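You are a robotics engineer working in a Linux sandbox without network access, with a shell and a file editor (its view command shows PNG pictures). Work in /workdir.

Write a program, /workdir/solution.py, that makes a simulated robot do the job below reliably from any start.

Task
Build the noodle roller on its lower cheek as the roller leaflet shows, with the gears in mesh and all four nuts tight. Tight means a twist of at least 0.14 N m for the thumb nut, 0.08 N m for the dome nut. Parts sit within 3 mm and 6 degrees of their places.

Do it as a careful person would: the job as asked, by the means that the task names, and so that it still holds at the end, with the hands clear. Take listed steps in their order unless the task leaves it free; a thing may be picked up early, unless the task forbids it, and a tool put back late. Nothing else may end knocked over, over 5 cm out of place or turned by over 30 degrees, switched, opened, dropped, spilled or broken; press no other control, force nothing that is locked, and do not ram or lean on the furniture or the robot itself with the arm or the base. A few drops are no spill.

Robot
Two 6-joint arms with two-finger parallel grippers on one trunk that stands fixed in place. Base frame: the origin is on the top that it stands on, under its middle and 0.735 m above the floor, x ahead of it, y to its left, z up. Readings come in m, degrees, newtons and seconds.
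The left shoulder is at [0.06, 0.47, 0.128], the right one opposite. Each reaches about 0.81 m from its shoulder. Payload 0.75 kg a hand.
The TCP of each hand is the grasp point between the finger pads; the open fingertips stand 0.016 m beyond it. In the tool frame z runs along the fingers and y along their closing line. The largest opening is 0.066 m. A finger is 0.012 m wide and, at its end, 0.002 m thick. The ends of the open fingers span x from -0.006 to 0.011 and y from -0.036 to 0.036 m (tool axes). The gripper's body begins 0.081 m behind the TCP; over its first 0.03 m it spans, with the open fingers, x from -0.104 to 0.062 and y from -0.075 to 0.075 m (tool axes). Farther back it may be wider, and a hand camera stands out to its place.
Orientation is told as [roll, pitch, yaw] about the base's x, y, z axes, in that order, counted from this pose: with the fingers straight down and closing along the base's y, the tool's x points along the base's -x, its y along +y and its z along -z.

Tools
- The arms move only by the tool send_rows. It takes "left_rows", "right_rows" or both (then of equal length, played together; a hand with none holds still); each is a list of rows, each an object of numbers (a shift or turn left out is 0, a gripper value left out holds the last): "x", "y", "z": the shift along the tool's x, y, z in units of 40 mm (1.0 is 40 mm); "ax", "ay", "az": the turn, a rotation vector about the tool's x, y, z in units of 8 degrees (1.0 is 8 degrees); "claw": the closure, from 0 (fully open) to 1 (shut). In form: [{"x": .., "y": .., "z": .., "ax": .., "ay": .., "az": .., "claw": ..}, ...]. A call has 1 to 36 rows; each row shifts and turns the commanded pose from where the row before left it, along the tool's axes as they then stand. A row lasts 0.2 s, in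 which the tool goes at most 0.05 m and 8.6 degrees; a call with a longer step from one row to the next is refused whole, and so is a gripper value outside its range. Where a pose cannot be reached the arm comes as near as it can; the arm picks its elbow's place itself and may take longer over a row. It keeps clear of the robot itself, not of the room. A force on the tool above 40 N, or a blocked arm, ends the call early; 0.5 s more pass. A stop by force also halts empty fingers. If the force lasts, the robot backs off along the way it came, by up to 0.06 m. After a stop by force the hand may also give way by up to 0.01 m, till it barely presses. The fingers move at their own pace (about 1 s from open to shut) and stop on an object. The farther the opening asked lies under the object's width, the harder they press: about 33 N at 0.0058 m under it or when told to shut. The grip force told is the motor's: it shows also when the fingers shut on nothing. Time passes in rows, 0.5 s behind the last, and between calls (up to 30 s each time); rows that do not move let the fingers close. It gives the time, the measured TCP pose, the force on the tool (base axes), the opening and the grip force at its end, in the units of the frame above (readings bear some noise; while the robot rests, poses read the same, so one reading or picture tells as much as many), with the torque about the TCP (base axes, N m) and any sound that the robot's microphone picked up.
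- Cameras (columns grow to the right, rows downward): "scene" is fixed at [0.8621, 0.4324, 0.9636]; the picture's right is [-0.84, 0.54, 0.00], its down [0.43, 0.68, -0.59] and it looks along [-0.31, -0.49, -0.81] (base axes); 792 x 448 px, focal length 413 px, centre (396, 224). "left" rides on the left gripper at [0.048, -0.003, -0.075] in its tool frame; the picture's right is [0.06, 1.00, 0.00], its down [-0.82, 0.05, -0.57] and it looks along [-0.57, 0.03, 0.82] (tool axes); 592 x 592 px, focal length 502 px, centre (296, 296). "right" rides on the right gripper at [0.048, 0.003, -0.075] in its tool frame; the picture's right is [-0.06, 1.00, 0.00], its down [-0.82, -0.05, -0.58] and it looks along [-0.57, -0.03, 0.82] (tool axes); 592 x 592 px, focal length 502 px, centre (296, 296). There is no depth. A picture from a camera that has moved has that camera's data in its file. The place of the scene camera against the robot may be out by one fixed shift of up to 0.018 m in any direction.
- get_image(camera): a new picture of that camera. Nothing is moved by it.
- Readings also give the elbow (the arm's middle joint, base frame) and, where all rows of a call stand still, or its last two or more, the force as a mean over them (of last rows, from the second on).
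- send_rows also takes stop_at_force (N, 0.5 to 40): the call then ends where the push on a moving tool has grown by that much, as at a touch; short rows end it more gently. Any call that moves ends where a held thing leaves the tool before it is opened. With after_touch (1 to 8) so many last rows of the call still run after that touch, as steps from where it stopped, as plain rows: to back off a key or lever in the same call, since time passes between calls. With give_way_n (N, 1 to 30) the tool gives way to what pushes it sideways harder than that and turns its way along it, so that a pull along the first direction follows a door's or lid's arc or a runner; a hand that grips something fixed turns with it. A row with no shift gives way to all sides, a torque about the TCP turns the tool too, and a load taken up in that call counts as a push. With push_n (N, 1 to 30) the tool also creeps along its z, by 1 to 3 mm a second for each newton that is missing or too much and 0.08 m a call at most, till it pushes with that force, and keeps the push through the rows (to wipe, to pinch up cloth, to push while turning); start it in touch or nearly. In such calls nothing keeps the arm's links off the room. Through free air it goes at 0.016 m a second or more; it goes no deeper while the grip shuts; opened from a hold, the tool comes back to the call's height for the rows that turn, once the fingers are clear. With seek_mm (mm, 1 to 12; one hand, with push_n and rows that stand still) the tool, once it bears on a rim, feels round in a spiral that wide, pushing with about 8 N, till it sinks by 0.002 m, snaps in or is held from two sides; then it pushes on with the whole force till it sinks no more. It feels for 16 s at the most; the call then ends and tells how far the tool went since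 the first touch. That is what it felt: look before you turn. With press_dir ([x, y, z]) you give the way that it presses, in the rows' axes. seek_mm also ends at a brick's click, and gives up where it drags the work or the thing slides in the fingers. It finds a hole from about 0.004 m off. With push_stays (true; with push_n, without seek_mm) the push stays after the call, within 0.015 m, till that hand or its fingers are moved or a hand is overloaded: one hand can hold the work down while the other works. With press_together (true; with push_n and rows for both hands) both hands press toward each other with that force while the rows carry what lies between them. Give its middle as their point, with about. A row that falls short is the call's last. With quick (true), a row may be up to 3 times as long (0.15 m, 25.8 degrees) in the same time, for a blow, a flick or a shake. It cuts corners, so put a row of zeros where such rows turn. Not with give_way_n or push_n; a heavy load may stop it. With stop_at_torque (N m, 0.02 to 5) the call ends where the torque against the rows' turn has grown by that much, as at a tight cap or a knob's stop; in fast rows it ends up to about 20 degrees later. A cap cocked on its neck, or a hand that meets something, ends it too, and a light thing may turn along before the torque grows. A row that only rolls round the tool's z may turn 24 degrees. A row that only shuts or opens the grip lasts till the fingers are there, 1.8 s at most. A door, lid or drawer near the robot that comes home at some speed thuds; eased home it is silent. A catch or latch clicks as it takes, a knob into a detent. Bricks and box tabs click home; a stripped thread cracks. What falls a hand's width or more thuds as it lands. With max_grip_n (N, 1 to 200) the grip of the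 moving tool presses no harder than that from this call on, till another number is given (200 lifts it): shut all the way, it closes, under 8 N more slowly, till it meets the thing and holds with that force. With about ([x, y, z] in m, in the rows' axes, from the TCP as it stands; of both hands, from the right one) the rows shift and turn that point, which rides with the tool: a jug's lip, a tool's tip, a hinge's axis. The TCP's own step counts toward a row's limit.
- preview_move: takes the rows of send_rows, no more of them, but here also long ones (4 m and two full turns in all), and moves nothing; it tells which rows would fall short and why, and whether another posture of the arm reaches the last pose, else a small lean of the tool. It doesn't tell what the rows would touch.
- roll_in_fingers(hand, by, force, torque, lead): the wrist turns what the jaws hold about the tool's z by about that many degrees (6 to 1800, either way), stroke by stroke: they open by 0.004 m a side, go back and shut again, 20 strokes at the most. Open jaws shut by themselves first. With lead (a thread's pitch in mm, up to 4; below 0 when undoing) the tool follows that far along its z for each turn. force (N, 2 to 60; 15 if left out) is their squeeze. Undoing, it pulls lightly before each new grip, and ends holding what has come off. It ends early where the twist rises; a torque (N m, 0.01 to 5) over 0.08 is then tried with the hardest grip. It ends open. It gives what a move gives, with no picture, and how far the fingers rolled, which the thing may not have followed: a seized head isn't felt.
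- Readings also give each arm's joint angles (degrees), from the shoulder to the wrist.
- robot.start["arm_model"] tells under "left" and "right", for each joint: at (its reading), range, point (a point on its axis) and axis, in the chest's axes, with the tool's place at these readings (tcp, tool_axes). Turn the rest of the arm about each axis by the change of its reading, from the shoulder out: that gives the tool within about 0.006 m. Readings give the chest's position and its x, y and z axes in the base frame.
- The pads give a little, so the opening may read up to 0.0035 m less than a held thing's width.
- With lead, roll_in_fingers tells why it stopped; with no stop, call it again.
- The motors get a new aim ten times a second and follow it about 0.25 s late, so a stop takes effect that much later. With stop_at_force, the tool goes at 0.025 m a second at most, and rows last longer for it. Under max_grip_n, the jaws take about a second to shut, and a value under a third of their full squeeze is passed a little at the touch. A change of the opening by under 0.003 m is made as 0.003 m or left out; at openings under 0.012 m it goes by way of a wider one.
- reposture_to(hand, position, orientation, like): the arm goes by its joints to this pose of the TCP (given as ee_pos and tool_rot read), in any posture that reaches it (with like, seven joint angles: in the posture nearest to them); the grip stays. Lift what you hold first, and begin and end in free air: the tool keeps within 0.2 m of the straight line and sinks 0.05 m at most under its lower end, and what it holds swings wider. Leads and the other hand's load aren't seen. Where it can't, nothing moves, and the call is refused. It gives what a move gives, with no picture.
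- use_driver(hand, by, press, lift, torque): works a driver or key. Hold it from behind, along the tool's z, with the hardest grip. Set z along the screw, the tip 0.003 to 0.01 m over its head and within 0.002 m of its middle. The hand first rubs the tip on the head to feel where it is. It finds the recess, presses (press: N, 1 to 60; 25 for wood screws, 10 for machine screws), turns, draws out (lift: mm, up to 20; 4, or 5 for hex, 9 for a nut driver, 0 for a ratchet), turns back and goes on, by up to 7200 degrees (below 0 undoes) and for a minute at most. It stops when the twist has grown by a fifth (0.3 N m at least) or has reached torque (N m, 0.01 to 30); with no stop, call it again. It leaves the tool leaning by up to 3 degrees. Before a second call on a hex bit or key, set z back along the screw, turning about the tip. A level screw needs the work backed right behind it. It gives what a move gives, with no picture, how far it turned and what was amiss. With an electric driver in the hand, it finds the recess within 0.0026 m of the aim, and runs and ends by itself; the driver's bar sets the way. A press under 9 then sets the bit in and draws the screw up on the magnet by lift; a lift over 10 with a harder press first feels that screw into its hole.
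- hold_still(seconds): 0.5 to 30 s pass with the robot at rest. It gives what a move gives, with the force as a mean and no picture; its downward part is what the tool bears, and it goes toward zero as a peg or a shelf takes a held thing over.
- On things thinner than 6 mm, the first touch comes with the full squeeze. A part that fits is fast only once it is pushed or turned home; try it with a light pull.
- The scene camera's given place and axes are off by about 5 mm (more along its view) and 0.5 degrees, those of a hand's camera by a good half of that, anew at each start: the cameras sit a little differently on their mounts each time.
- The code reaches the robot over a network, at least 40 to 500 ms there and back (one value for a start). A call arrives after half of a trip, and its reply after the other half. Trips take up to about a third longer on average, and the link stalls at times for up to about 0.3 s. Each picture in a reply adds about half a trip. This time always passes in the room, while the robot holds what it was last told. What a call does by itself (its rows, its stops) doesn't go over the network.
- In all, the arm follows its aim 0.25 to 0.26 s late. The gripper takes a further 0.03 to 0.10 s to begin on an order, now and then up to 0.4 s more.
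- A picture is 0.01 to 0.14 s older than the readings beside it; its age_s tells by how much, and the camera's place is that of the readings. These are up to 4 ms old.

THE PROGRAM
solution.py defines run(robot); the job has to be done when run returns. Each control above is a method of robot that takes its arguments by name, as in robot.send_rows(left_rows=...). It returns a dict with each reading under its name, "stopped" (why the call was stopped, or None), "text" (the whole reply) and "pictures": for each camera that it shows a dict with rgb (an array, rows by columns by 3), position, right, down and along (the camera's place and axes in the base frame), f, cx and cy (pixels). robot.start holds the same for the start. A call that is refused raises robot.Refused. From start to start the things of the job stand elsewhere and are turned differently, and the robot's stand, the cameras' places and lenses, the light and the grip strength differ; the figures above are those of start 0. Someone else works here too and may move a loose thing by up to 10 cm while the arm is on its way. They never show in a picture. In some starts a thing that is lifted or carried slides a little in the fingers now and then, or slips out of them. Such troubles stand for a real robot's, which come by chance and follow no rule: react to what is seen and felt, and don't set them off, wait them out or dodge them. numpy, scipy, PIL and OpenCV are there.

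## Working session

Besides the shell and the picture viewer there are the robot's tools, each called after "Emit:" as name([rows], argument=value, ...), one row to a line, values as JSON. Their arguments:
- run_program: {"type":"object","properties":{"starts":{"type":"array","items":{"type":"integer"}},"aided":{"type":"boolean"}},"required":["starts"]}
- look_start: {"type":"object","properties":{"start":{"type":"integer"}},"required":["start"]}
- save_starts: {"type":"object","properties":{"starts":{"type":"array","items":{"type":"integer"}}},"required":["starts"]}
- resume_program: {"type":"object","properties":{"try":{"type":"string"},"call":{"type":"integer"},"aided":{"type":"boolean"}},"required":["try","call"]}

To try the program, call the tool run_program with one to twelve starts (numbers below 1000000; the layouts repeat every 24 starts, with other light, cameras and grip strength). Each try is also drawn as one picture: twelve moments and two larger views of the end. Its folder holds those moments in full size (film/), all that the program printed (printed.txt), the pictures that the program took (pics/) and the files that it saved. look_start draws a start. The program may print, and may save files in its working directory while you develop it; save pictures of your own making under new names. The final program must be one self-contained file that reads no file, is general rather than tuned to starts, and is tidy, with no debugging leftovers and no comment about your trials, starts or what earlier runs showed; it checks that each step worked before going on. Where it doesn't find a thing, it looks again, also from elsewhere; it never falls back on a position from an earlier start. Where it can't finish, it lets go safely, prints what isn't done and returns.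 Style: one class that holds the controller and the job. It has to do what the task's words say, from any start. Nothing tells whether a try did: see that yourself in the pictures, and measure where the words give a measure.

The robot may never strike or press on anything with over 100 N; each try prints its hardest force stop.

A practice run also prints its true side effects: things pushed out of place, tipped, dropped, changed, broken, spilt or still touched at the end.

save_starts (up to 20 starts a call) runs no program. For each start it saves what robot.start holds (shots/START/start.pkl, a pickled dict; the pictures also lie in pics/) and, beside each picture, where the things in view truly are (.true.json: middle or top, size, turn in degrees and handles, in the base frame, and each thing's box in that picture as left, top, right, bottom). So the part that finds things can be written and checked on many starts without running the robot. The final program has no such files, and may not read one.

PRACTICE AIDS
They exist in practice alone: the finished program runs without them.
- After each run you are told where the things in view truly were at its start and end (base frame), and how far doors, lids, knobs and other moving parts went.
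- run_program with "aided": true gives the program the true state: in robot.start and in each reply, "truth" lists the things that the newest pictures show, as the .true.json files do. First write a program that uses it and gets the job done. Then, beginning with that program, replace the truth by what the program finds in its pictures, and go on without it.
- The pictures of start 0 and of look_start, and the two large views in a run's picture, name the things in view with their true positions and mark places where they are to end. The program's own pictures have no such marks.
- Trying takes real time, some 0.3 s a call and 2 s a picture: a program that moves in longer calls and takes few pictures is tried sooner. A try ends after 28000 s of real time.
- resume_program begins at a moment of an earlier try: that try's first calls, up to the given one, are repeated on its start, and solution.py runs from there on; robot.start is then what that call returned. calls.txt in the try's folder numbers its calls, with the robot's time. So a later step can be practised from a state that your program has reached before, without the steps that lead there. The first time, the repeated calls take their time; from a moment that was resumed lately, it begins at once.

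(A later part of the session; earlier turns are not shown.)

```bash
cd /workdir && cat src/g_handling.py src/h_nuts.py
```

```text
    # ------------------------------------------------------------ handling parts

    def refit(self, part, pose, views, spread, pivot=None):
        pivot = shift(*placed(pose, part.shape.middle)) if pivot is None else pivot
        return track(part.shape, pose, views, pivot, spread, self.solids(part), part.least_share + 0.25)

    def play(self, arm, part):
        """The freedom of a part between a hand's fingers, just let go by them, or on its thread."""
        ahead, axis = unit(np.cross(self.tool(arm)[:3, 1], part.pose[:3, 2])), part.pose[:3, 2]
        pivot = frame(np.c_[ahead, np.cross(axis, ahead), axis], placed(part.pose, part.site.centre))
        yaw = 4 if part.shape.period else 0.01
        if part.home is not None:
            return pivot, [0.8, 0.8, yaw, 0.5, 0.5, 2]
        return pivot, [0.5, 2, yaw, 2, 0.4, 1.5] if part.holder else [1.5, 1.5, yaw, 0.9, 0.9, 3]

    def check_grip(self, arm, *views):
        """Sees how the part lies in the fingers; tells whether it is seen there."""
        part, tool = arm.held, self.tool(arm)
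        part.pose = tool @ part.grip
        pivot, spread = self.play(arm, part)
        seen, share = self.refit(part, part.pose, views, spread, pivot)
        LOG('grip', part.kind, DIFF(pivot, seen, part.pose), '%.2f' % share, arm.width)
        part.pose, part.grip = seen, inverse(tool) @ seen
        return share > part.least_share

    def pick(self, plan):
        arm, part = plan.arm, plan.part
        self.make_way(arm, part.pose @ plan.tool)
        self.open_for(arm, part.pose @ plan.tool, plan.site.width)
        self.travel(arm, self.solve(arm, shift(z=LIFT) @ part.pose @ plan.tool))
        self.glide(arm, shift(z=LIFT - 8 * MM) @ part.pose @ plan.tool)
        yaw = 3 if part.shape.period or 5 < tilt_of(part.pose) < 175 else 0.01
        seen, share = self.refit(part, part.pose, [self.snapshot(arm)], [0.01, 0.01, yaw, 2, 2, 0.1])
        LOG('pick', part.kind, plan.arm.hand, 'L%d' % ((180 - tilt_of(plan.tool)) * np.sign(plan.tool[2, 0])), 'c%d' % plan.cost, 'stage' if plan.goal is not None else '', (seen - part.pose)[:3, 3] * 1e3, '%.2f' % share)
        if share < part.least_share - 0.08:
            raise Trouble(f"the {part.kind} is not where it was")
        part.pose, part.site, part.turn = seen, plan.site, plan.turn
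        self.grasp(arm, part, plan.tool)
        tool = self.tool(arm)
        self.glide(arm, shift(z=LIFT) @ tool, 5 * MM)
        if (self.tool(arm) - tool)[2, 3] < LIFT / 4:
            self.glide(arm, tool, push=0)
            self.release(arm)
            raise Trouble(f"the {part.kind} is stuck")
        if not self.check_grip(arm, self.snapshot(arm)):
            raise Trouble(f"the {part.kind} is not seen in the fingers")

    def grasp(self, arm, part, tool):
        """Comes down to a tool pose given in the part's frame, and shuts the fingers there."""
        self.glide(arm, shift(z=3 * MM) @ part.pose @ tool)
        self.settle(arm, shift(z=0.7 * MM) @ part.pose @ tool)
        self.jaws(arm, 0)
        if not -3.2 * MM < arm.width - part.site.width < 2 * MM:
            raise Trouble(f"the fingers missed the {part.kind}")
        off = placed(inverse(self.tool(arm)) @ part.pose, part.site.centre) - placed(inverse(tool), part.site.centre)
        part.grip = shift(*off * (1, 0, 1)) @ inverse(tool)
        arm.held, part.holder = part, arm

    def release(self, arm):
        """Lets go of the part and rises from it."""
        part = arm.held
        self.glide(arm, self.tool(arm), push=0)
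        part.pose = self.tool(arm) @ part.grip
        self.jaws(arm, part.site.width + JAW_PLAY)
        arm.held = part.holder = None
        self.glide(arm, shift(z=LIFT) @ self.tool(arm))

    def set_down(self, arm, goal):
        """Puts the held part down on the bench and sees how it has come to rest."""
        part, tool = arm.held, goal @ inverse(arm.held.grip)
        self.make_way(arm, tool)
        self.travel(arm, self.solve(arm, shift(z=LIFT) @ tool))
        self.check_grip(arm, self.snapshot(arm))
        if "roller" in part.kind and tilt_of(goal) < 1:
            self.settle(arm, shift(z=17 * MM) @ goal @ inverse(part.grip), part.grip[:3, 3])
            self.sink(arm, goal, 1.5 * MM, 8)
        else:
            lowest = [placed(pose, part.shape.points)[:, 2].min() for pose in (goal, tool @ part.grip)]
            tool = shift(z=lowest[0] - lowest[1]) @ tool
            self.glide(arm, shift(z=4 * MM) @ tool)
            self.glide(arm, tool, 2 * MM, push=1.5)
        self.release(arm)
        self.refind(part)

    def put_aside(self, arm):
        """Sets the held part down wherever its present grip allows."""
        part = arm.held
        turns = spin("z", np.arange(0, 360, 360 if part.shape.period == 360 else 15))
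        goals = np.vstack([goal @ turns for goal, _ in self.resting_places(part)])
        stance = self.stance(arm, goals @ inverse(part.grip), part.site.width + JAW_PLAY, self.solids(), LIFT)
        stance.cost += REGRIP_COST * 2 * (tilt_of(goals) > 45)
        _, index = self.easiest(stance)
        if index is None:
            raise Trouble(f"there is no place to put the {part.kind} down")
        self.set_down(arm, goals[index])

    # ------------------------------------------------------------ assembling

    def fitted(self, kind=None):
        return [part for part in self.parts if part.home is not None and kind in (None, part.kind)]

    def locate_assembly(self, views, members):
        """Follows the assembly, which may have slid in its nest or ridden up on a peg of it."""
        framework = [member for member in members if member.kind in FRAMEWORK]
        others = self.solids(*framework) + [solid for arm in self.arms.values() if arm.held
                                            for solid in solids_at(self.tool(arm) @ arm.held.grip, arm.held.shape.solids)]
        pose, share = track(joined(framework), self.assembly, views, self.assembly @ shift(*ASSEMBLY_MIDDLE),
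                            [1, 1, 3, 3, 3, 1], others, 0.55, gain=0.22)
        LOG(quiet=(share < .55 or tilt_of(pose) > 1) and LOG('ASSEMBLY', '%.2f' % share, DIFF(shift(*ASSEMBLY_MIDDLE), pose, np.eye(4))))
        level = shift(*placed(pose, ASSEMBLY_MIDDLE)[:2]) @ spin("z", yaw_of(pose)) @ shift(*-ASSEMBLY_MIDDLE[:2])
        self.assembly = level if tilt_of(pose) < 1.5 else pose
        for member in members:
            member.pose = self.assembly @ member.home
        return share

    def inspect(self, arm, part):
        """Fits the assembly and a part at it to the pictures of both hands.

        All ends up as this arm sees it; the other camera gets a motion of its own. Returns the share seen of the part.
        """
        views = [self.snapshot(arm), self.snapshot(self.other(arm))]
        members = [member for member in self.fitted() if member is not part]
        self.locate_assembly(views, members)
        if part.holder:
            self.check_grip(arm, *views)
        else:
            (pivot, spread), goal = self.play(arm, part), self.seat_pose(part)
            guesses = part.pose, shift(z=(part.pose - goal)[2, 3] * (part.kind in THREADS)) @ goal
            part.pose, _ = max((self.refit(part, guess, views, spread, pivot) for guess in guesses), key=lambda fit: fit[1])
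        middle = self.assembly @ shift(*ASSEMBLY_MIDDLE)
        freedoms = [self.play(arm, part), (middle, [0.3, 0.3, 1, 1.5, 1.5, 0.7]), (middle, [0.3, 0.3, 0.3, 1, 1, 1])]
        views[1].movers, movers = [2], [[0]]
        LOG(quiet=(P0 := part.pose, V0 := views[1].pose))
        for member in members:
            turning = member.kind in TURNING
            movers.append([1])
            if turning or member is part.mate:
                movers[-1] = [len(freedoms), 1]
                freedoms.append((member.pose, [0.25, 0.25, 5 if turning else 0.01, 0.2, 0.2, 0.1]))
        for sharpness, reaches in ((1, (6, 5, 4, 3)), (4, (4, 3, 2, 2))):
            close = closeups(views, placed(part.pose, part.shape.middle), 0.2, sharpness)
            bodies = [(body.shape, body.pose, numbers) for body, numbers in zip([part] + members, movers)]
            motions = fit_bodies(bodies, freedoms, close, reaches, self.solids(part, *members))
            for body, numbers in zip([part] + members, movers):
                body.pose = moved(body.pose, motions, numbers)
            self.assembly = motions[1] @ self.assembly
            for view in views + close:
                view.pose = inverse(moved(np.eye(4), motions, view.movers)) @ view.pose
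        for member in members:
            member.home = member.home @ spin("z", yaw_of(inverse(self.assembly @ member.home) @ member.pose))
        if part.holder:
            part.grip = inverse(self.tool(arm)) @ part.pose
        share = agreement(part.shape, part.pose, close, self.solids(part))
        LOG('see', DIFF(freedoms[0][0], part.pose, P0), '%.2f' % share, 'A', DIFF(middle, self.assembly, np.eye(4)), 'O', DIFF(middle, views[1].pose, V0)[3:], 'M', (part.mate.pose @ inverse(self.assembly @ part.mate.home) @ part.pose - part.pose)[:2, 3] * 1e3)
        return share

    @staticmethod
    def seat_pose(part):
        """Where the part is to end, going by how its mate stands now."""
        pose = part.mate.pose @ inverse(part.mate.home) @ part.seat.pose @ part.turn
        return pose @ spin("z", wrapped(yaw_of(part.mate.pose) - yaw_of(pose), 90) if part.kind in KEYED else 0)

    def height(self, arm, goal):
        return (self.tool(arm) @ arm.held.grip - goal)[2, 3]

    def lower(self, arm, goal, stride, push=0, sway=0):
        """Takes the held part a stride down toward its goal, swaying it round with the wrist; returns its height."""
        tool, point, height = goal @ inverse(arm.held.grip), arm.held.grip[:3, 3], self.height(arm, goal)
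        count = 13 if sway else 2 + int(stride / (6 * MM))
        heights = np.linspace(height, max(height - stride, -MM), count + 1)[1:]
        path = np.array(self.line(arm, shift(z=heights) @ tool, point))
        phase = np.arange(count) * 2 * np.pi / 5
        circle_round = np.c_[np.cos(phase), np.sin(phase)] * sway * np.sqrt(np.sin(np.linspace(0.3, np.pi, count)).clip(0))[:, None]
        path[:, 3:5] += circle_round @ np.linalg.pinv(jacobian(arm, path[0], point)[3:5, 3:5]).T
        self.follow(arm, path, push=push)
        LOG(' low %.0f %d %.1f' % (stride * 1e3, push, sway * 1e3), (self.tool(arm) @ arm.held.grip - goal)[:3, 3] * 1e3)
        return self.height(arm, goal)

    def hover(self, arm, depth):
        """Brings the held part to just over this height above its seat, looking until both stay as they were seen."""
        part = arm.held
        for _ in range(4):
            tool = self.seat_pose(part) @ inverse(part.grip)
            self.glide(arm, shift(z=depth + 9 * MM) @ tool, point=part.grip[:3, 3])
            if self.inspect(arm, part) < part.least_share - 0.05:
                raise Trouble(f"the {part.kind} is not seen in the fingers")
            distance, angle = gap(tool, self.seat_pose(part) @ inverse(part.grip))
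            if distance < 3 * MM and angle < 3:
                break
        joints = self.solve(arm, self.seat_pose(part) @ inverse(part.grip))
        if self.margin(arm, joints) < -6 or self.room(arm, joints, self.solids(), arm.width, caution=0) < -4 * MM:
            raise Trouble(f"the {part.kind} has shifted too far in the fingers")
        self.settle(arm, shift(z=depth + 3 * MM) @ self.seat_pose(part) @ inverse(part.grip), part.grip[:3, 3])

    def sink(self, arm, goal, until, hardest):
        """Lowers the part to a height, pushing harder and swaying where it sticks; tells whether it got there."""
        part, height, push = arm.held, self.height(arm, goal), 0
        while height > until and push <= hardest:
            stride = 30 * MM if part.kind == "sleeve" and height < part.seat.depth - 10 * MM else 8 * MM
            before, height = height, self.lower(arm, goal, *((2 * MM, push, 1.3 * MM) if push else (stride,)))
            push = 0 if before - height > (2 * MM if push else 0.6 * stride) else 2 * push or 2
        return height <= until

    def enter(self, arm, depth):
        """Takes the held part a little way into or onto what it meets at this height above its seat."""
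        for _ in range(5):
            self.hover(arm, depth)
            if self.sink(arm, self.seat_pose(arm.held), depth - 3 * MM, 4):
                return
        raise Trouble(f"the {arm.held.kind} does not enter")

    def mesh(self, arm):
        """Turns the second gear, and its roller with it, until its teeth drop between those of the first."""
        gear, (first,) = arm.held, self.fitted("gear")
        if not self.sink(arm, self.seat_pose(gear), 19 * MM, 16):
            return
        for trial in (0, 0, 4, -4, 8, -8):
            self.inspect(arm, gear)
            phase = yaw_of(first.home) + yaw_of(inverse(self.assembly) @ gear.pose)
            turn = spin("z", yaw_of(inverse(self.seat_pose(gear)) @ gear.pose) + wrapped(15 - phase, 30) + trial)
            LOG('mesh', phase, yaw_of(turn))
            gear.mate.home, gear.mate.pose = gear.mate.home @ turn, gear.mate.pose @ turn
            self.glide(arm, shift(z=13 * MM) @ self.seat_pose(gear) @ inverse(gear.grip), point=gear.grip[:3, 3], push=0)
            if self.sink(arm, self.seat_pose(gear), 7 * MM, 4):
                return

    def book(self, part, doubt=0.0):
        """Counts a part as fitted if it stands in its seat, or a nut at the start of its thread; tells whether it does."""
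        off = (part.pose - self.seat_pose(part))[:3, 3]
        LOG('seated', part.kind, off * 1e3, 'yaw %.1f' % yaw_of(inverse(self.seat_pose(part)) @ part.pose))
        if norm(off[:2]) < 2 * MM + doubt and off[2] < part.seat.spare + doubt:
            turn = spin("z", yaw_of(inverse(self.assembly @ part.seat.pose) @ part.pose))
            part.home = shift(z=off[2] * (part.kind in THREADS)) @ part.seat.pose @ turn
        return part.home is not None

    def insert(self, arm):
        """Puts the held part into its seat; a nut goes as far as the start of its thread."""
        part = arm.held
        way = shift(z=np.linspace(part.seat.depth + HOVER, 0, 4)) @ self.seat_pose(part) @ inverse(part.grip)
        self.make_way(arm, *way)
        self.travel(arm, self.solve(arm, way[0]))
        self.enter(arm, part.seat.depth)
        if part.kind == "upper cheek":
            self.enter(arm, ROD_ENDS)
        if part.kind == "gear" and self.fitted("gear"):
            self.mesh(arm)
        for hardest in (8, 16, 16):
            if not arm.held:
                self.grasp(arm, part, inverse(part.grip))
            self.sink(arm, self.seat_pose(part), part.seat.spare, hardest)
            self.release(arm)
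            if self.inspect(arm, part) < 0.35 or norm((part.pose - self.seat_pose(part))[:2, 3]) > 3 * MM:
                break
            if self.book(part):
                return
        raise Trouble(f"the {part.kind} does not go home")

    def find_on_mate(self, part):
        """Sees whether a part that got away over its seat has slid onto its mate."""
        goal = self.seat_pose(part)
        if norm((part.pose - goal)[:2, 3]) > 0.015:
            return False
        views = self.look_round(placed(goal, part.shape.middle), part.shape.radius)
        spread = [2, 2, 4 if part.shape.period else 0.01, 1, 1, 3]
        guesses = shift(z=np.arange(0, min(part.seat.depth, 0.03), 0.008)) @ goal
        pose, share = max((self.refit(part, guess, views, spread) for guess in guesses), key=lambda fit: fit[1])
        LOG('on mate', part.kind, (pose - goal)[:3, 3] * 1e3, '%.2f' % share)
        if share < part.least_share + 0.1 or norm((pose - goal)[:2, 3]) > 4 * MM:
            return False
        part.pose = pose
        self.book(part, doubt=MM)
        return True

    # ------------------------------------------------------------ screwing

    def wrist_torque(self, arm):
        """How hard the wrist is turning clockwise."""
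        return -forward(arm, arm.told)[:3, 2] @ self.reply[f"{arm.hand}_torque"]

    def nut_height(self, arm, nut):
        """Sees how far above its seat the nut stands."""
        nut.pose = shift(z=(nut.home - nut.seat.pose)[2, 3]) @ self.seat_pose(nut)
        share = self.inspect(arm, nut)
        off = (nut.pose - self.seat_pose(nut))[:3, 3]
        LOG('height', off * 1e3, 'was %.1f' % ((nut.home - nut.seat.pose)[2, 3] * 1e3))
        if share < 0.3 or norm(off[:2]) > 3 * MM:
            raise Trouble(f"the {nut.kind} is not seen on its thread")
        nut.home = shift(z=max(off[2], 0)) @ nut.seat.pose
        return max(off[2], 0)

    def begin_stroke(self, nut, stance, height, firm=False):
        """Brings the open jaws round the nut, ready for a stroke, and returns that stroke."""
        arm = stance.arm
        stroke = self.stroke(nut, stance, height, self.obstacles(arm, nut), firm)
        if not stroke.length:
            raise Trouble(f"there is no room to turn the {nut.kind}")
        swung_back = about(self.seat_pose(nut)[:3, 3], spin("z", -stroke.first))
        start = (swung_back if firm else shift(z=-stance.rise)) @ stroke.tool
        depth = (inverse(start) @ self.tool(arm))[2, 3]
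        if depth < -7 * MM:
            self.open_for(arm, start, THREADS[nut.kind].width)
            self.settle(arm, start @ shift(z=depth))
        self.glide(arm, start, 16 * MM)
        self.settle(arm, start)
        LOG('stroke %d %d' % (stroke.first, stroke.last), 'bite %.1f' % (stroke.worth / stroke.length * 1e3 - 10), 'q3 %d' % arm.told[2], 'rise %.1f' % (stance.rise * 1e3))
        return stroke

    def run_down(self, nut, stance, height):
        """Turns the nut some way down with a light grip; tells whether it should be on its seat by now.

        The jaws shut only a little below its width, so they cannot shove it if they lose it.
        """
        arm, thread = stance.arm, THREADS[nut.kind]
        target = height - 3 * MM if height > 3.5 * MM else -0.3 * MM
        stroke, rises = self.begin_stroke(nut, stance, max(target, 0)), []
        aim = self.aim_for(arm, self.solve(arm, shift(z=-stance.rise) @ stroke.tool))
        first, last = aim @ spin("z", [stroke.first, stroke.last])
        while height > target and len(rises) < 16:
            self.send(arm, [thread.width + JAW_PLAY, first, thread.width - 3.5 * MM, last], max_grip_n=8)
            strayed = (self.tool(arm) - stroke.tool)[:3, 3]
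            rises.append(strayed[2])
            LOG(' roll T%d' % (1e3 * self.wrist_torque(arm)), 'w%.1f' % (arm.width * 1e3), self.reply[arm.hand + '_grip_force'], strayed * 1e3)
            if arm.width < thread.width - 2.3 * MM:
                break
            height += stance.attitude[2, 2] * thread.pitch * stroke.length / 360
            nut.home = shift(z=max(height, 0)) @ nut.seat.pose
            if abs(sum(rises[-2:])) > 6 * MM or norm(strayed[:2]) > 3 * MM:
                break
        stance.rise = np.clip(stance.rise + sum(rises) / (len(rises) + 2), -2 * MM, 3 * MM)
        self.send(arm, [thread.width + JAW_PLAY, aim @ spin("z", stroke.first / 3)], max_grip_n=200)
        stance.drags.append(0.01 - self.wrist_torque(arm))
        return height <= 0

    @staticmethod
    def is_tight(twists, wanted):
        """Whether the last of these noisy readings show a twist; the fewer they are, the further they must exceed it."""
        counts = np.arange(1, len(twists) + 1)
        margins = np.where(counts < 24, 0.17 / np.sqrt(counts), 0)
        return (np.cumsum(twists[::-1]) / counts > wanted + margins)[1:].any()

    def tighten(self, nut, stance):
        """Twists the nut with the hardest grip; tells whether it has come tight."""
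        arm, thread, twists = stance.arm, THREADS[nut.kind], stance.twists
        for _ in range(4):
            stroke, turned, tight = self.begin_stroke(nut, stance, 0, firm=True), 0, False
            self.jaws(arm, thread.width - JAW_PLAY)
            centre = placed(inverse(self.tool(arm)) @ self.seat_pose(nut), (0, 0, thread.top - 4.5 * MM))
            while not tight and turned < stroke.length and arm.width > thread.width - 3 * MM:
                step = min(5 if sum(twists[-2:]) > thread.twist else 8, stroke.length - turned + 2)
                swing = about(placed(self.tool(arm), centre), spin("z", -step))
                self.glide(arm, swing @ self.tool(arm), 14 * MM, centre, push=0)
                if turned:
                    twists.append((self.wrist_torque(arm) - np.median(stance.drags)) / -stance.attitude[2, 2])
                LOG(' twist %d - %d' % (self.wrist_torque(arm) * 1e3, np.median(stance.drags) * 1e3), 'w%.1f' % (arm.width * 1e3), (placed(self.tool(arm), centre) - placed(self.seat_pose(nut), (0, 0, thread.top - 4.5 * MM))) * 1e3)
                turned, tight = turned + step, self.is_tight(twists, thread.twist)
            self.jaws(arm, thread.width + JAW_PLAY)
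            if tight or turned < stroke.length:
                break
        return tight

    def hold_knob(self, hold, nut):
        arm, (crank,) = hold.arm, self.fitted("crank")
        self.make_way(arm, crank.pose @ hold.tool)
        self.jaws(arm, KNOB.width + JAW_PLAY)
        self.travel(arm, self.solve(arm, shift(z=LIFT) @ crank.pose @ hold.tool))
        self.nut_height(arm, nut)
        self.glide(arm, shift(z=3 * MM) @ crank.pose @ hold.tool)
        self.settle(arm, crank.pose @ hold.tool)
        self.jaws(arm, 0, max_grip_n=12)
        if abs(arm.width - KNOB.width) > 3 * MM:
            raise Trouble("the fingers missed the crank's knob")
        self.glide(arm, self.tool(arm), push=0)

    def leave_knob(self, arm, nut):
        self.jaws(arm, KNOB.width + JAW_PLAY, max_grip_n=200)
        self.make_way(arm, *shift(z=[0, LIFT]) @ self.tool(arm))
        self.glide(arm, shift(z=LIFT) @ self.tool(arm))
        self.nut_height(arm, nut)

    def aim_crank(self, nut):
        """Swings the crank by its knob to where the leaflet shows it."""
        def swing():
            angle = np.clip(wrapped(yaw_of(crank.seat.pose) - yaw_of(crank.home)), -20, 20)
            knobs = (crank.pose @ spin("z", [0, angle]) @ shift(*KNOB.centre))[:, :3, 3]
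            return angle, shift(*knobs[1] - knobs[0])

        (crank,) = self.fitted("crank")
        for _ in range(6):
            angle, motion = swing()
            LOG('crank off %.1f' % angle)
            if abs(angle) < 3:
                return
            at_end = solids_at(inverse(motion), self.solids(crank))
            hold = min((self.knob_hold(arm, at_end) for arm in self.arms.values()), key=lambda hold: hold.cost)
            if hold.cost == np.inf:
                break
            self.hold_knob(hold, nut)
            angle, motion = swing()
            self.glide(hold.arm, motion @ self.tool(hold.arm), 3 * MM, push=0)
            for part in self.fitted():
                if part.kind in TURNING:
                    part.home = part.home @ spin("z", angle * np.sign(part.home[1, 3]))
            self.leave_knob(hold.arm, nut)
        raise Trouble("the crank cannot be turned to its place")

    def screw(self, nut):
        """Runs a nut down its thread and tightens it; for the dome nut, the other hand keeps the crank from turning."""
        stance = self.nut_stance(nut)
        arm, height = stance.arm, (nut.home - nut.seat.pose)[2, 3]
        tool = self.over_nut(nut, stance.attitude, height, 8 * MM)
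        LOG('screw', arm.hand, '%d' % (180 - tilt_of(tool)), 'c%d' % stance.cost)
        if stance.hold:
            self.hold_knob(stance.hold, nut)
        else:
            self.make_way(arm, *tool @ spin("z", (-135, -45, 45, 135)))
        self.jaws(arm, THREADS[nut.kind].width + JAW_PLAY, max_grip_n=200)
        self.travel(arm, self.solve(arm, tool @ shift(z=-HOVER)))
        heights, seated = [], False
        while True:
            if stance.hold and stance.hold.arm.width < KNOB.width - 3 * MM:
                raise Trouble("the crank's knob has slipped out of the fingers")
            heights.append(self.nut_height(arm, nut))
            if len(heights) > 7 and min(heights[-7:]) > min(heights[:-7]) - 0.3 * MM:
                raise Trouble(f"the {nut.kind} does not come tight")
            try:
                if seated and heights[-1] < 0.8 * MM and self.tighten(nut, stance):
                    break
                seated = self.run_down(nut, stance, heights[-1])
            except Trouble:
                if not any(words in self.reply["text"] for words in ("left the tool", "out of reach")):
                    raise
                self.jaws(arm, THREADS[nut.kind].width + JAW_PLAY, max_grip_n=200)
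                self.regain(arm)
        self.glide(arm, tool @ shift(z=-HOVER))
        if self.nut_height(arm, nut) > 1.5 * MM:
            raise Trouble(f"the {nut.kind} has jammed above its seat")
        nut.home, nut.tight = nut.seat.pose, True
        if stance.hold:
            self.leave_knob(stance.hold.arm, nut)
```

```bash
cd /workdir && cat tmp/smoke.py dev/build.sh exp/full.py; cat dev/fake.py | head -80; cat tmp/s1.txt tmp/s2.txt | cut -c1-150
```

```text
# whole job offline with a fake arm and no vision
exec(open('/workdir/dev/fake.py').read())
MISHAPS=0;CHECK=lambda *a:0
_L=LOG
LOG=lambda *a,**k:a and a[0] in os.environ.get('L','').split(',') and _L('  ',*a)
for s in map(int,sys.argv[1:]):
    job=layout(s);fake(job);t=time.time();job.robot.Refused=KeyError;job.reply=dict(job.reply)
    job.snapshot=lambda a:Record();job.refit=lambda p,pose,*a:(pose,.8);job.synchronise=lambda a:0
    def inspect(arm,p):
        if p.holder: p.pose=job.tool(arm)@p.grip
        else: p.pose=shift(z=(.005 if p.home is None else (p.home-p.seat.pose)[2,3])*(p.kind in THREADS))@job.seat_pose(p)
        for m in job.fitted(): m.pose=m.home
        return .8
    job.inspect=inspect
    job.wrist_torque=lambda a:.4 if 'tighten' in [f.name for f in traceback.extract_stack()] else .09
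    def sb(turn): raise Trouble('search')
    job.search_bench=sb
    r0=job.route
    def route(arm,goal):
        try: return r0(arm,goal)
        except Trouble:
            ends=np.array([job.joints(arm),goal]);free=job.passage(arm,ends)
            load=placed(arm.held.grip,arm.held.shape.points) if arm.held else np.zeros((0,3))
            for e in ends:
                print('end',arm.hand,e,(arm.base@forward(arm,e))[:3,3]*1e3,(arm.base@forward(arm,e))[:3,2],'exits',len(job.exits(arm,e)),'margin',job.margin(arm,e),'room',job.room(arm,e,job.solids(),arm.width,load)*1e3,job.room(arm,e,job.body(job.other(arm)),arm.width,load)*1e3)
                for h in job.solve(arm,shift(z=np.arange(1,2)*.01)@arm.base@forward(arm,e)): print('    ',h,'%.1f %.1f %.1f'%(job.margin(arm,h),job.room(arm,h,job.solids(),arm.width,load)*1e3,job.room(arm,h,job.body(job.other(arm)),arm.width,load)*1e3),free(e,h))
            raise
    if 'V' in os.environ: job.route=route
    try:
        for st in SEATS: job.fill(st)
        job.in_work=None;job.withdraw();r=[bool(np.abs(job.joints(a)-PARKED)[:3].max()<6) for a in job.arms.values()]
    except Exception as e: r=(st.kind,repr(e),[f'{f.name}:{f.lineno}' for f in traceback.extract_tb(e.__traceback__)])
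    print(s,r,'calls',job.n,'sim %.0fs cpu %.0fs'%(job.rows*.2,time.time()-t),flush=True)
#!/bin/bash
# build.sh [experiment.py]  -> solution.py (without argument: the final file, LOG lines stripped)
cd /workdir
if [ -n "$1" ]; then cat src/*.py dev/hooks.py "$1" > solution.py; else cat src/*.py | grep -v '^ *LOG(' > solution.py; fi
python3 -m py_compile solution.py && wc -l solution.py
MISHAPS = 4; CAP = 150
RES = {}
def run(robot):
    try:
        if START in RES: job = RESUME(robot, RES[START])
        else:
            job = RollerBuilder(Spy(robot)); job.find_bench()
            for arm in job.arms.values(): job.survey(arm)
            job.detect(job.views); LOG(job.missing())
        for p in job.fitted():
            if p.kind in THREADS and not p.tight: job.in_work = p; job.screw(p)
        for st in SEATS[len(job.fitted()) - 4:]:
            CHECK(job, st.kind); job.fill(st)
        LOG('DONE')
    except Exception: LOG(_tb.format_exc())
    CHECK(job, 'end'); job.withdraw()
exec(open('/workdir/dev/lib.py').read())
import traceback
rng=np.random.default_rng(0)
def fake(job):
    job.n=job.rows=0
    for a in job.arms.values(): a.tb=rng.uniform(.75,1.3,6);a.b0=rng.normal(0,[.08,.2,.2,.07,.1,.07]);a.told=PARKED.copy();a.in_step=True;a.friction=np.zeros((6,2));a.doubt=FRICTION_DOUBT;a.aim=forward(a,a.told)
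    def send(arm,aims,**k):
        job.n+=1;job.last_moved=arm;job.rows+=4
        for A in aims:
            if np.isscalar(A):
                job.rows+=5;fn=[f.name for f in traceback.extract_stack()]
                arm.width=(max(A,THREADS[job.in_work.kind].width-.001) if 'run_down' in fn or 'tighten' in fn else A) or (.016 if k.get('max_grip_n')==12 else job.in_work.site.width);continue
            job.rows+=len(job.rows_to(arm,A))
            N=twist(np.r_[rng.normal(0,np.radians(.1),3),rng.normal(0,.0003,3)])
            m=joint_margin(backward(arm,A))
            if m<-4: print('   margin %.1f'%m,job.in_work and job.in_work.kind,[f.name for f in traceback.extract_stack()[-5:-1]],backward(arm,A))
            c=backward(arm,A@N);g=jacobian(arm,c,(0,0,-.1))[5];c=c-LEAD-LEAD_PER_LEVER*g-arm.b0;b=arm.tb*(DEAD_BAND-BAND_PER_LEVER*g);arm.told=np.clip(arm.told,c-b,c+b)
    job.send=send
   TROUBLE search
1 ('bush', "Trouble('search')", ['<module>:30', 'fill:2250', 'next_move:2235', 'sb:16']) calls 17 sim 32s cpu 32s
2 [True, True] calls 692 sim 1705s cpu 82s
3 [True, True] calls 537 sim 1281s cpu 116s
4 [True, True] calls 511 sim 1236s cpu 66s
5 [True, True] calls 501 sim 1156s cpu 83s
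6 [True, True] calls 576 sim 1377s cpu 124s
7 [True, True] calls 496 sim 1179s cpu 84s
   TROUBLE search
8 ('gear', "Trouble('search')", ['<module>:30', 'fill:2250', 'next_move:2235', 'sb:16']) calls 403 sim 965s cpu 54s
12 [True, True] calls 682 sim 1675s cpu 98s
16 [True, True] calls 557 sim 1311s cpu 76s
17 ('bush', 'AttributeError("\'types.SimpleNamespace\' object has no attribute \'rgb\'")', ['<module>:30', 'fill:2254', 'set_down:1853', 'refind:1551'
18 [True, True] calls 585 sim 1385s cpu 112s
19 [True, True] calls 517 sim 1202s cpu 108s
20 [True, True] calls 486 sim 1123s cpu 62s
21 [True, True] calls 541 sim 1285s cpu 138s
```

```bash
cd /workdir && cat src/d_control.py
```

```text
# ---------------------------------------------------------------- the job

SURVEY = [(30, 50, 15, 0), (-10, -20, 35, 10), (-50, 190, 15, 0), (-70, 370, 15, 0), (70, 390, 15, 0), (220, 370, 10, 10),
          (220, 200, 10, 15), (210, 30, 10, 20), (40, 30, 0, 35), (220, 120, -25, 35), (210, 330, 25, 30),
          (40, 400, 30, 25), (-70, 340, -20, 25), (-30, 150, -30, 30)]
POSTS = [(0, 0.3), (-30, 0.3), (0, 0.36), (-30, 0.38)]
LIFT, HOVER, JAW_PLAY, BERTH = 25 * MM, 18 * MM, 7 * MM, 14 * MM
REGRIP_COST = 8.0
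MISHAPS = 5
WARNINGS = ("out of reach", "leant on something")
ASSEMBLY_MIDDLE = np.array([15, 0, 95]) * MM


class Trouble(Exception):
    """A step did not work."""


class RollerBuilder:
    def __init__(self, robot):
        self.robot = robot
        self.arms, self.parts, self.views, self.fixtures = {}, [], [], list(FIXTURES)
        self.assembly, self.stances, self.failures = np.eye(4), {}, []
        self.in_work = self.last_moved = None
        for hand in HANDS:
            model = robot.start["arm_model"][hand]
            self.arms[hand] = Record(
                hand=hand, shoulder=np.round(robot.start["chest position"], 3) + model["point"][1], base=np.eye(4),
                offsets=np.zeros(6), friction=np.zeros((6, 2)), doubt=FRICTION_DOUBT, held=None)
        self.read(robot.start)
        for hand, arm in self.arms.items():
            arm.aim = forward(arm, arm.told)
            arm.mount = inverse(arm.aim) @ picture_pose(robot.start["pictures"][hand])

    # ------------------------------------------------------------ moving

    def read(self, reply):
        """Takes over a reply's readings; the tool's pose sharpens the rounded joint angles."""
        self.reply = reply
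        for hand, arm in self.arms.items():
            told = np.delete(reply[f"{hand}_joint angles"], 2)
            tool = forward(arm, told)
            turn = Rotation.from_euler("xyz", reply[f"{hand}_tool_rot"], degrees=True).as_matrix() * (-1, 1, -1)
            miss = np.r_[Rotation.from_matrix(turn @ tool[:3, :3].T).as_rotvec(), reply[f"{hand}_ee_pos"] - tool[:3, 3]]
            weights = 1 / np.repeat([6e-4, 0.12 * MM], 3)
            slopes = jacobian(arm, told) * weights[:, None]
            arm.told = told + np.linalg.solve(slopes.T @ slopes + np.eye(6) / 0.03 ** 2, slopes.T @ (miss * weights))
            arm.width = reply[f"{hand}_width"]

    @staticmethod
    def joints(arm):
        return arm.told + arm.offsets

    def other(self, arm):
        return self.arms[HANDS[arm.hand == "left"]]

    def tool(self, arm):
        return arm.base @ forward(arm, self.joints(arm))

    @staticmethod
    def solve(arm, poses):
        return backward(arm, inverse(arm.base) @ poses)

    @staticmethod
    def margin(arm, joints):
        return np.minimum(joint_margin(joints), joint_margin(joints - arm.offsets))

    @staticmethod
    def rows_to(arm, aim):
        """Rows that command a pose in the base frame, or else an opening of the jaws."""
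        if np.isscalar(aim):
            return [{"claw": float(np.clip(1 - aim / 0.066, 0, 1))}]
        rows, start, change = [], arm.aim, untwist(inverse(arm.aim) @ aim)
        fastest = 8.4 if norm(np.delete(change, 2)) > 1e-7 else 23.9
        for share in np.linspace(0, 1, 2 + int(max(np.divide(gap(start, aim), (0.045, fastest)))))[1:]:
            step = untwist(inverse(arm.aim) @ start @ twist(change * share))
            values = np.r_[np.degrees(step[:3]) / 8, step[3:] / 0.04].round(5)
            rows.append(dict(zip(("ax", "ay", "az", "x", "y", "z"), values.tolist())))
            arm.aim = arm.aim @ twist(step)
        return rows

    def send(self, arm, aims, **options):
        """Commands a series of poses and openings."""
        self.last_moved, rows = arm, [row for aim in aims for row in self.rows_to(arm, aim)]
        for first in range(0, len(rows), 36):
            self.read(self.robot.send_rows(**{f"{arm.hand}_rows": rows[first:first + 36]}, **options))
            warnings = [words for words in WARNINGS if words in self.reply["text"] and "x" in rows[-1]]
            amiss = self.reply["stopped"] or ", ".join(warnings)
            if amiss:
                arm.aim, arm.in_step = forward(arm, arm.told), False
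                raise Trouble(f"the {arm.hand} arm reported: {amiss}")

    def synchronise(self, arm):
        """Makes the commanded pose known again by commanding it outright; for free air only."""
        turn = Rotation.from_matrix(arm.aim[:3, :3] * (-1, 1, -1)).as_euler("xyz", degrees=True)
        self.read(self.robot.reposture_to(hand=arm.hand, position=arm.aim[:3, 3].tolist(), orientation=turn.tolist(),
                                          like=np.insert(arm.told, 2, 0).tolist()))
        arm.in_step = True

    def regain(self, arm):
        """After a stop: rises a little from where the hand has got to."""
        if not arm.in_step:
            arm.aim = shift(z=3 * MM) @ self.aim_for(arm, self.joints(arm))
            self.synchronise(arm)

    @staticmethod
    def aim_for(arm, joints, slack=0, push=0):
        """The pose to command: as far past the joint angles as weight and friction hold each joint back.

        slack tells how each joint is moving, from -1 to 1; push is the downward force that the tool is to exert.
        """
        lever = jacobian(arm, joints, (0, 0, -0.1))[5]
        lead = LEAD + LEAD_PER_LEVER * lever + (DEAD_BAND - BAND_PER_LEVER * lever) * slack
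        lead += (arm.friction[:, 0] * (1 - slack) + arm.friction[:, 1] * (1 + slack)) / 2
        lead -= np.degrees(push * jacobian(arm, joints, FINGERTIP * (0, 0, 1))[5]) / STIFFNESS
        return forward(arm, joints - arm.offsets + lead)

    def follow(self, arm, path, push=None, point=FINGERTIP):
        """Runs through joint angles. Without a push the tool is in free air, and the friction is learnt.

        In free air a nearly straight arm comes to rest at a sure height only while it stretches, so it ends
        by righting the tool a little about a point.
        """
        slopes = jacobian(arm, path[-1], point)
        stretch = np.linalg.solve(slopes, np.r_[0.7 * slopes[:3, 1], 0, 0, 0])
        if push is None and stretch[2] < -1:
            path = [*path[:-1], *(path[-1] - back * (stretch + SAG / 4) for back in (2, 2, 1, 0))]
        start = before = self.joints(arm)
        slack, aims = np.zeros(6), []
        for joints in path:
            slack, before = np.clip(slack + (joints - before) / LEAST_MOTION, -1, 1), joints
            aims.append(self.aim_for(arm, joints, slack, push or 0))
        self.send(arm, aims)
        miss = before - self.joints(arm)
        miss -= stretch * (stretch @ miss) / (stretch @ stretch + 1)
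        if push is None and np.abs(miss).max() < 1.8:
            self.learn(arm, slack, miss, np.maximum(np.abs(self.joints(arm) - start), np.ptp(path, axis=0) - 0.5))

    @staticmethod
    def learn(arm, slack, miss, motion):
        """Kalman step for how far each joint has to be overdriven backward and forward."""
        forgotten = min(1.0, 0.03 + motion[:5].max() / 50)
        doubt, ways = arm.doubt + forgotten * (FRICTION_DOUBT - arm.doubt), np.c_[1 - slack, 1 + slack] / 2
        driven, stuck = ~STICKY | (np.abs(slack) > 0.8), STICKY & (motion < 0.03)
        shared = (doubt * ways[:, None]).sum(2)
        gain = shared * (driven / ((shared * ways).sum(1) + AIM_NOISE ** 2))[:, None]
        arm.friction = np.clip(arm.friction + gain * (miss + 0.15 * slack * stuck)[:, None], -1, 1)
        arm.doubt = doubt - (gain * ~stuck[:, None])[:, :, None] * shared[:, None]

    def line(self, arm, poses, point):
        """Joint angles for tool poses; a sticky joint is left alone where the others can place the point."""
        path, weights = [self.joints(arm)], 1 / np.r_[[np.radians(0.35)] * 3, 0.1 * MM, 0.1 * MM, 0.4 * MM]
        for exact in self.solve(arm, np.array(poses)):
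            slopes, kept, best = jacobian(arm, exact, point) * weights[:, None], np.zeros(6, bool), exact
            for joint in (2, 0, 1):
                kept[joint] = True
                change = (path[-1] - exact) * kept
                change[~kept] = np.linalg.lstsq(slopes[:, ~kept], -slopes @ change, rcond=None)[0]
                kept[joint] = norm(slopes @ change) < 1.5
                best = exact + change if kept[joint] else best
            path.append(best)
        return path[1:]

    def glide(self, arm, goal, step=8 * MM, point=FINGERTIP, push=None):
        """Goes to a pose, a point of the tool moving straight in steps of at most this length."""
        start = self.tool(arm) @ shift(*point)
        change = untwist(inverse(start) @ goal @ shift(*point))
        count = int(max(norm(change[3:]), 0.15 * norm(change[:3])) / step) + 1
        poses = [start @ twist(change * (k + 1) / count) @ shift(*-point) for k in range(count)]
        self.follow(arm, self.line(arm, poses, point), push, point)

    def settle(self, arm, goal, point=FINGERTIP):
        """Corrects the tool's pose until the sticky joints are right and a point of the tool is in its place."""
        held_up = 0
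        for attempt in range(9):
            wanted = self.line(arm, [goal], point)[0] - self.joints(arm)
            miss = placed(goal, point) - placed(self.tool(arm), point)
            if norm(miss) < (0.9 + attempt / 10) * MM and (attempt > 3 or np.abs(wanted[STICKY]).max() < 0.06):
                return
            held_up = held_up + 1 if miss[2] < -4.5 * MM else 0
            if held_up > 3:
                raise Trouble(f"the {arm.hand} hand has come down on something")
            self.glide(arm, goal, point=point)

    def jaws(self, arm, opening, **options):
        self.send(arm, [opening], **options)

    def open_for(self, arm, tool, width):
        """Opens the jaws as far beyond a part's width as there is room for in a pose."""
        joints, solids = self.solve(arm, tool), self.obstacles(arm)
        roomy = (width + play for play in (0.018, 0.012) if self.room(arm, joints, solids, width + play) > 0)
        self.jaws(arm, next(roomy, width + JAW_PLAY), max_grip_n=200)

    # ------------------------------------------------------------ keeping clear

    def solids(self, *skipped):
        """Everything that stands on the table."""
        return self.fixtures + [solid for part in self.parts if not part.holder and all(part is not s for s in skipped)
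                                for solid in solids_at(part.pose, part.shape.solids)]

    def body(self, arm, joints=None, opening=None):
        return solids_at(arm.base, arm_solids(arm, self.joints(arm) if joints is None else joints, opening or arm.width))

    def obstacles(self, arm, *skipped):
        return self.solids(*skipped) + self.body(self.other(arm))

    @staticmethod
    def room(arm, joints, solids, opening, load=np.zeros((0, 3)), caution=1.0):
        """How much room the arm has, with the points of a load in its tool frame."""
        elbow, wrist, tool = (arm.base @ link for link in links(arm, joints))
        limbs = np.vstack([placed(elbow, UPPER_ARM_BALLS), np.linspace(elbow[:3, 3], wrist[:3, 3], 10)])
        return min(clearance(limbs, LIMB_RADII + caution * 3 * MM, solids),
                   clearance(placed(tool, np.vstack([hand_points(opening), load])),
                             np.r_[caution * HAND_MARGIN, np.zeros(len(load))], solids))

    @staticmethod
    def between(arm, start, goal, distance=0.036, angle=7.5):
        """A straight way in joint space, in steps of at most this size, without its start."""
        poses = forward(arm, np.linspace(start, goal, 9))
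        count = max(max(d / distance, a / angle) for d, a in map(gap, poses, poses[1:])) * 8
        return np.linspace(start, goal, int(count) + 2)[1:]

    def passage(self, arm, ends):
        """A test of straight ways in joint space; only what is near at one of the ends may be passed closely there."""
        load = placed(arm.held.grip, arm.held.shape.points) if arm.held else np.zeros((0, 3))
        places, everything = forward(arm, ends)[:, :3, 3], self.obstacles(arm)

        def room(joints, solids):
            return self.room(arm, joints, solids, arm.width, load)

        def droop(joints):
            """How far a roller is tilted in the way in which its weight can turn it between the fingers."""
            tool = forward(arm, joints)
            return np.abs(np.cross((tool @ arm.held.grip)[:, :3, 2], tool[:, :3, 1])[:, 2]).max()

        def clear(joints):
            widening = 0.12 * np.maximum(norm(forward(arm, joints)[:3, 3] - places) - 0.015, 0) - MM
            return room(joints, everything) > BERTH or all(
                room(joints, solids) > min(BERTH, *widening + spare) for spare, solids in groups.items())

        def free(a, b):
            steps = self.between(arm, a, b, 0.008, 4)
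            if arm.held and "roller" in arm.held.kind and droop(steps) > max(0.35, droop(ends) + 0.05):
                return False
            return all(clear(joints) for first in (4, 0, 2, 6, 1, 3, 5, 7) for joints in steps[first::8])

        groups = {}
        for solid in everything:
            groups.setdefault(tuple(room(end, [solid]) for end in ends), []).append(solid)
        return free

    def exits(self, arm, joints):
        """Ways straight up from a pose, as far as the arm reaches and nothing comes nearer."""
        solids, ways = self.obstacles(arm), [[joints]]
        spare = min(BERTH, self.room(arm, joints, solids, arm.width) - MM)
        for higher in self.solve(arm, shift(z=np.arange(1, 8) * 0.025) @ arm.base @ forward(arm, joints)):
            if self.margin(arm, higher) < 1 or self.room(arm, higher, solids, arm.width) < spare:
                break
            ways.append(ways[-1] + [higher])
        return ways

    def route(self, arm, goal):
        """Corners of a free way to the goal: ways branch out from both ends, straight up at first, until two meet."""
        if self.margin(arm, goal) < -8 or self.room(arm, goal, self.body(self.other(arm)), arm.width) < 0:
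            raise Trouble(f"the {arm.hand} arm cannot go there")
        ends = np.array([self.joints(arm), goal])
        free, trees, chance = self.passage(arm, ends), [self.exits(arm, end) for end in ends], np.random.default_rng(0)

        def pairs():
            yield from sorted(product(*trees), key=lambda pair: len(pair[0]) ** 2 + len(pair[1]) ** 2)
            for side in np.arange(1200) % 2:
                way = trees[side][chance.integers(len(trees[side]))]
                corner = way[-1] + chance.normal((0, -5, 3, 0, 0, 0), (4, 4, 7, 9, 9, 15)) * chance.uniform(0.3, 2.5)
                if self.margin(arm, corner) > 1 and free(way[-1], corner):
                    trees[side].append(way + [corner])
                    highest = sorted(trees[1 - side], key=lambda other: -forward(arm, other[-1])[2, 3])
                    for other in highest[0], highest[chance.integers(len(highest))]:
                        yield (other, trees[1][-1]) if side else (trees[0][-1], other)

        for out, back in pairs():
            if free(out[-1], back[-1]):
                way, rest = out[:1], out[1:] + back[::-1]
                while rest:
                    rest = rest[next((k for k in range(len(rest) - 1, 0, -1) if free(way[-1], rest[k])), 0):]
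                    way.append(rest.pop(0))
                return way
        raise Trouble(f"the {arm.hand} arm finds no free way")

    def travel(self, arm, goal):
        way = self.route(arm, goal)
        self.follow(arm, np.vstack([self.between(arm, a, b) for a, b in zip(way, way[1:])]))

    def park(self, arm):
        if np.abs(self.joints(arm) - PARKED)[:3].max() > 6:
            self.travel(arm, np.r_[PARKED[:5], self.joints(arm)[5]])

    def make_way(self, arm, *tools):
        """Sends the other hand to watch the assembly from a post that is clear of these poses of this hand."""
        def clear(joints, post):
            return self.room(arm, joints, self.body(other, post), FULL_OPENING, caution=5) > 0.01

        other, work = self.other(arm), self.solve(arm, np.array(tools))
        post = next((post for post in other.posts if all(clear(joints, post) for joints in work)), PARKED)
        if np.abs(self.joints(other) - post).max() > 4:
            if not clear(self.joints(arm), post):
                self.park(arm)
            self.travel(other, post)
        if other.width < FULL_OPENING - 2 * MM:
            self.jaws(other, FULL_OPENING)
        if not other.in_step:
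            self.synchronise(other)

    # ------------------------------------------------------------ looking

    def snapshot(self, arm):
        view = make_view(self.robot.get_image(camera=arm.hand)["pictures"][arm.hand], self.tool(arm) @ arm.mount)
        view.arm, view.told, view.blockers = arm, arm.told, self.body(self.other(arm))
        mask_fingers(view, arm.mount, arm.width + (MM if arm.held else 0))
        return view

    def viewpoint(self, arm, target, swing, slant, distance, lowest=0.0):
        """Joint angles that aim the camera at a point, or None.

        It looks as nearly as it can at this slant from straight down, and swung aside from the arm's direction.
        """
        direction = spin("z", heading(target - placed(arm.base, arm.shoulder)) + swing) @ spin("y", 180 - slant)
        poses = leaning(*grid(np.arange(0, 360, 10), np.arange(-60, 90, 5)))
        cameras = poses @ arm.mount @ spin("x", 6)
        poses[:, :3, 3] = target - cameras[:, :3, 2] * distance - cameras[:, :3, 3]
        joints = self.solve(arm, poses)
        cost = np.degrees(np.arccos(np.clip(cameras[:, :3, 2] @ direction[:3, 2], -1, 1)))
        cost += 0.04 * np.abs(joints - self.joints(arm)).sum(1)
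        usable, solids = np.flatnonzero((self.margin(arm, joints) > 2) & (poses[:, 2, 3] > lowest)), self.obstacles(arm)
        return next((joints[index] for index in sorted(usable, key=cost.item)
                     if self.room(arm, joints[index], solids, FULL_OPENING) > 0.012), None)

    def look(self, arm, *aim, **options):
        """Takes a picture from a viewpoint; None where the arm does not get there."""
        joints = self.viewpoint(arm, *aim, **options)
        if joints is None:
            return None
        try:
            self.travel(arm, joints)
            self.jaws(arm, FULL_OPENING)
        except Trouble as trouble:
            LOG('TROUBLE look', trouble)
            self.regain(arm)
            return None
        return self.snapshot(arm)

    def sight(self, view, doubt):
        """Locates a hand camera's view on the board and keeps that for the arm's calibration."""
        cheeks = [part.pose for part in self.parts if "cheek" in part.kind and not part.holder]
        view.located, view.information = locate_camera(view, cheeks, self.solids(), doubt)

    def calibrate(self, arm):
        """Fits the joints' offsets, the arm's place and the camera's turn to the located views."""
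        views = [view for view in self.views if view.arm is arm]
        told, seen = np.array([view.told for view in views]), inverse(np.array([view.located for view in views]))
        floor = np.diag(np.repeat([np.radians(0.05), 0.2 * MM], 3) ** 2)
        weights = [np.linalg.cholesky(inverse(4 * inverse(view.information + np.eye(6)) + floor)).T for view in views]
        scales = np.r_[[3] * 6, np.radians([0.35, 0.35, 0]), 0.02, 0.02, 0.003, np.radians([0.3, 0.3])]

        def misfit(values):
            change = values * scales
            arm.offsets, arm.base = change[:6], self.base @ about(arm.shoulder, twist(change[6:12]))
            arm.mount = about(FINGERTIP, twist(np.r_[change[12:], 0, 0, 0, 0])) @ arm.first_mount
            off = seen @ arm.base @ forward(arm, told + arm.offsets) @ arm.mount
            off = np.c_[Rotation.from_matrix(off[:, :3, :3]).as_rotvec(), off[:, :3, 3]]
            return np.r_[(weights @ off[..., None]).ravel(), values]

        values = least_squares(misfit, 0 * scales, loss="soft_l1").x
        misfit(least_squares(misfit, values, loss="cauchy", f_scale=2).x)
        for view in views:
            view.pose = arm.base @ forward(arm, view.told + arm.offsets) @ arm.mount

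    def find_bench(self):
        """Moves the hands out of the scene camera's way and finds the board and the leaflet."""
        for arm in self.arms.values():
            way = [arm.told, arm.told - (0, 16, 0, 0, 0, 0), PARKED]
            self.follow(arm, np.vstack([self.between(arm, a, b) for a, b in zip(way, way[1:])]))
            self.synchronise(arm)
        picture = self.robot.get_image(camera="scene")["pictures"]["scene"]
        given = picture_pose(picture)
        self.scene = make_view(picture, given)
        board, match = find_board(self.scene)
        if match < 0.5:
            raise Trouble("the roller board is not to be seen")
        for kind, place in KIT_PLACES:
            self.add(kind, shift(*np.array(place) * MM))
        self.scene.pose = inverse(board) @ given
        self.sight(self.scene, 1)
        self.scene.pose = self.scene.located
        board = given @ inverse(self.scene.pose)
        self.base = inverse(shift(*board[:2, 3]) @ spin("z", yaw_of(board)))
        self.leaflet, = solids_at(find_leaflet(self.scene)[0], LEAFLET.solids)
        self.fixtures.append(self.leaflet)
        for arm in self.arms.values():
            arm.base = self.base

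    def add(self, kind, pose):
        """Notes a part; home is its pose in the assembly, once it belongs to that."""
        home = pose if kind in ("lower cheek", "rod") else None
        self.parts.append(Record(kind=kind, shape=SHAPES[kind], pose=pose, holder=None, home=home, tight=False,
                                 least_share=0.4 if kind in ("thumb nut", "crank") else 0.52))

    def survey(self, arm):
        """Photographs the arm's half of the table, and calibrates the arm on these pictures."""
        side, given_mount, views = -SIDE[arm.hand], arm.mount, []
        for number, (x, y, swing, slant) in enumerate(SURVEY):
            target = np.array([x, side * y, 15]) * MM
            view = self.look(arm, target, side * swing, slant, 0.1 + 0.25 / np.cos(np.radians(slant)), lowest=0.22)
            if view is None:
                continue
            views.append(view)
            arm.first_mount = locate_mount(views, given_mount)
            self.sight(view, 5 if number < 2 else 1.5)
            self.views.append(view)
            self.calibrate(arm)
        self.park(arm)
        posts = [self.viewpoint(arm, ASSEMBLY_MIDDLE, side * swing, 62, distance) for swing, distance in POSTS]
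        arm.posts = [post for post in posts if post is not None]
```

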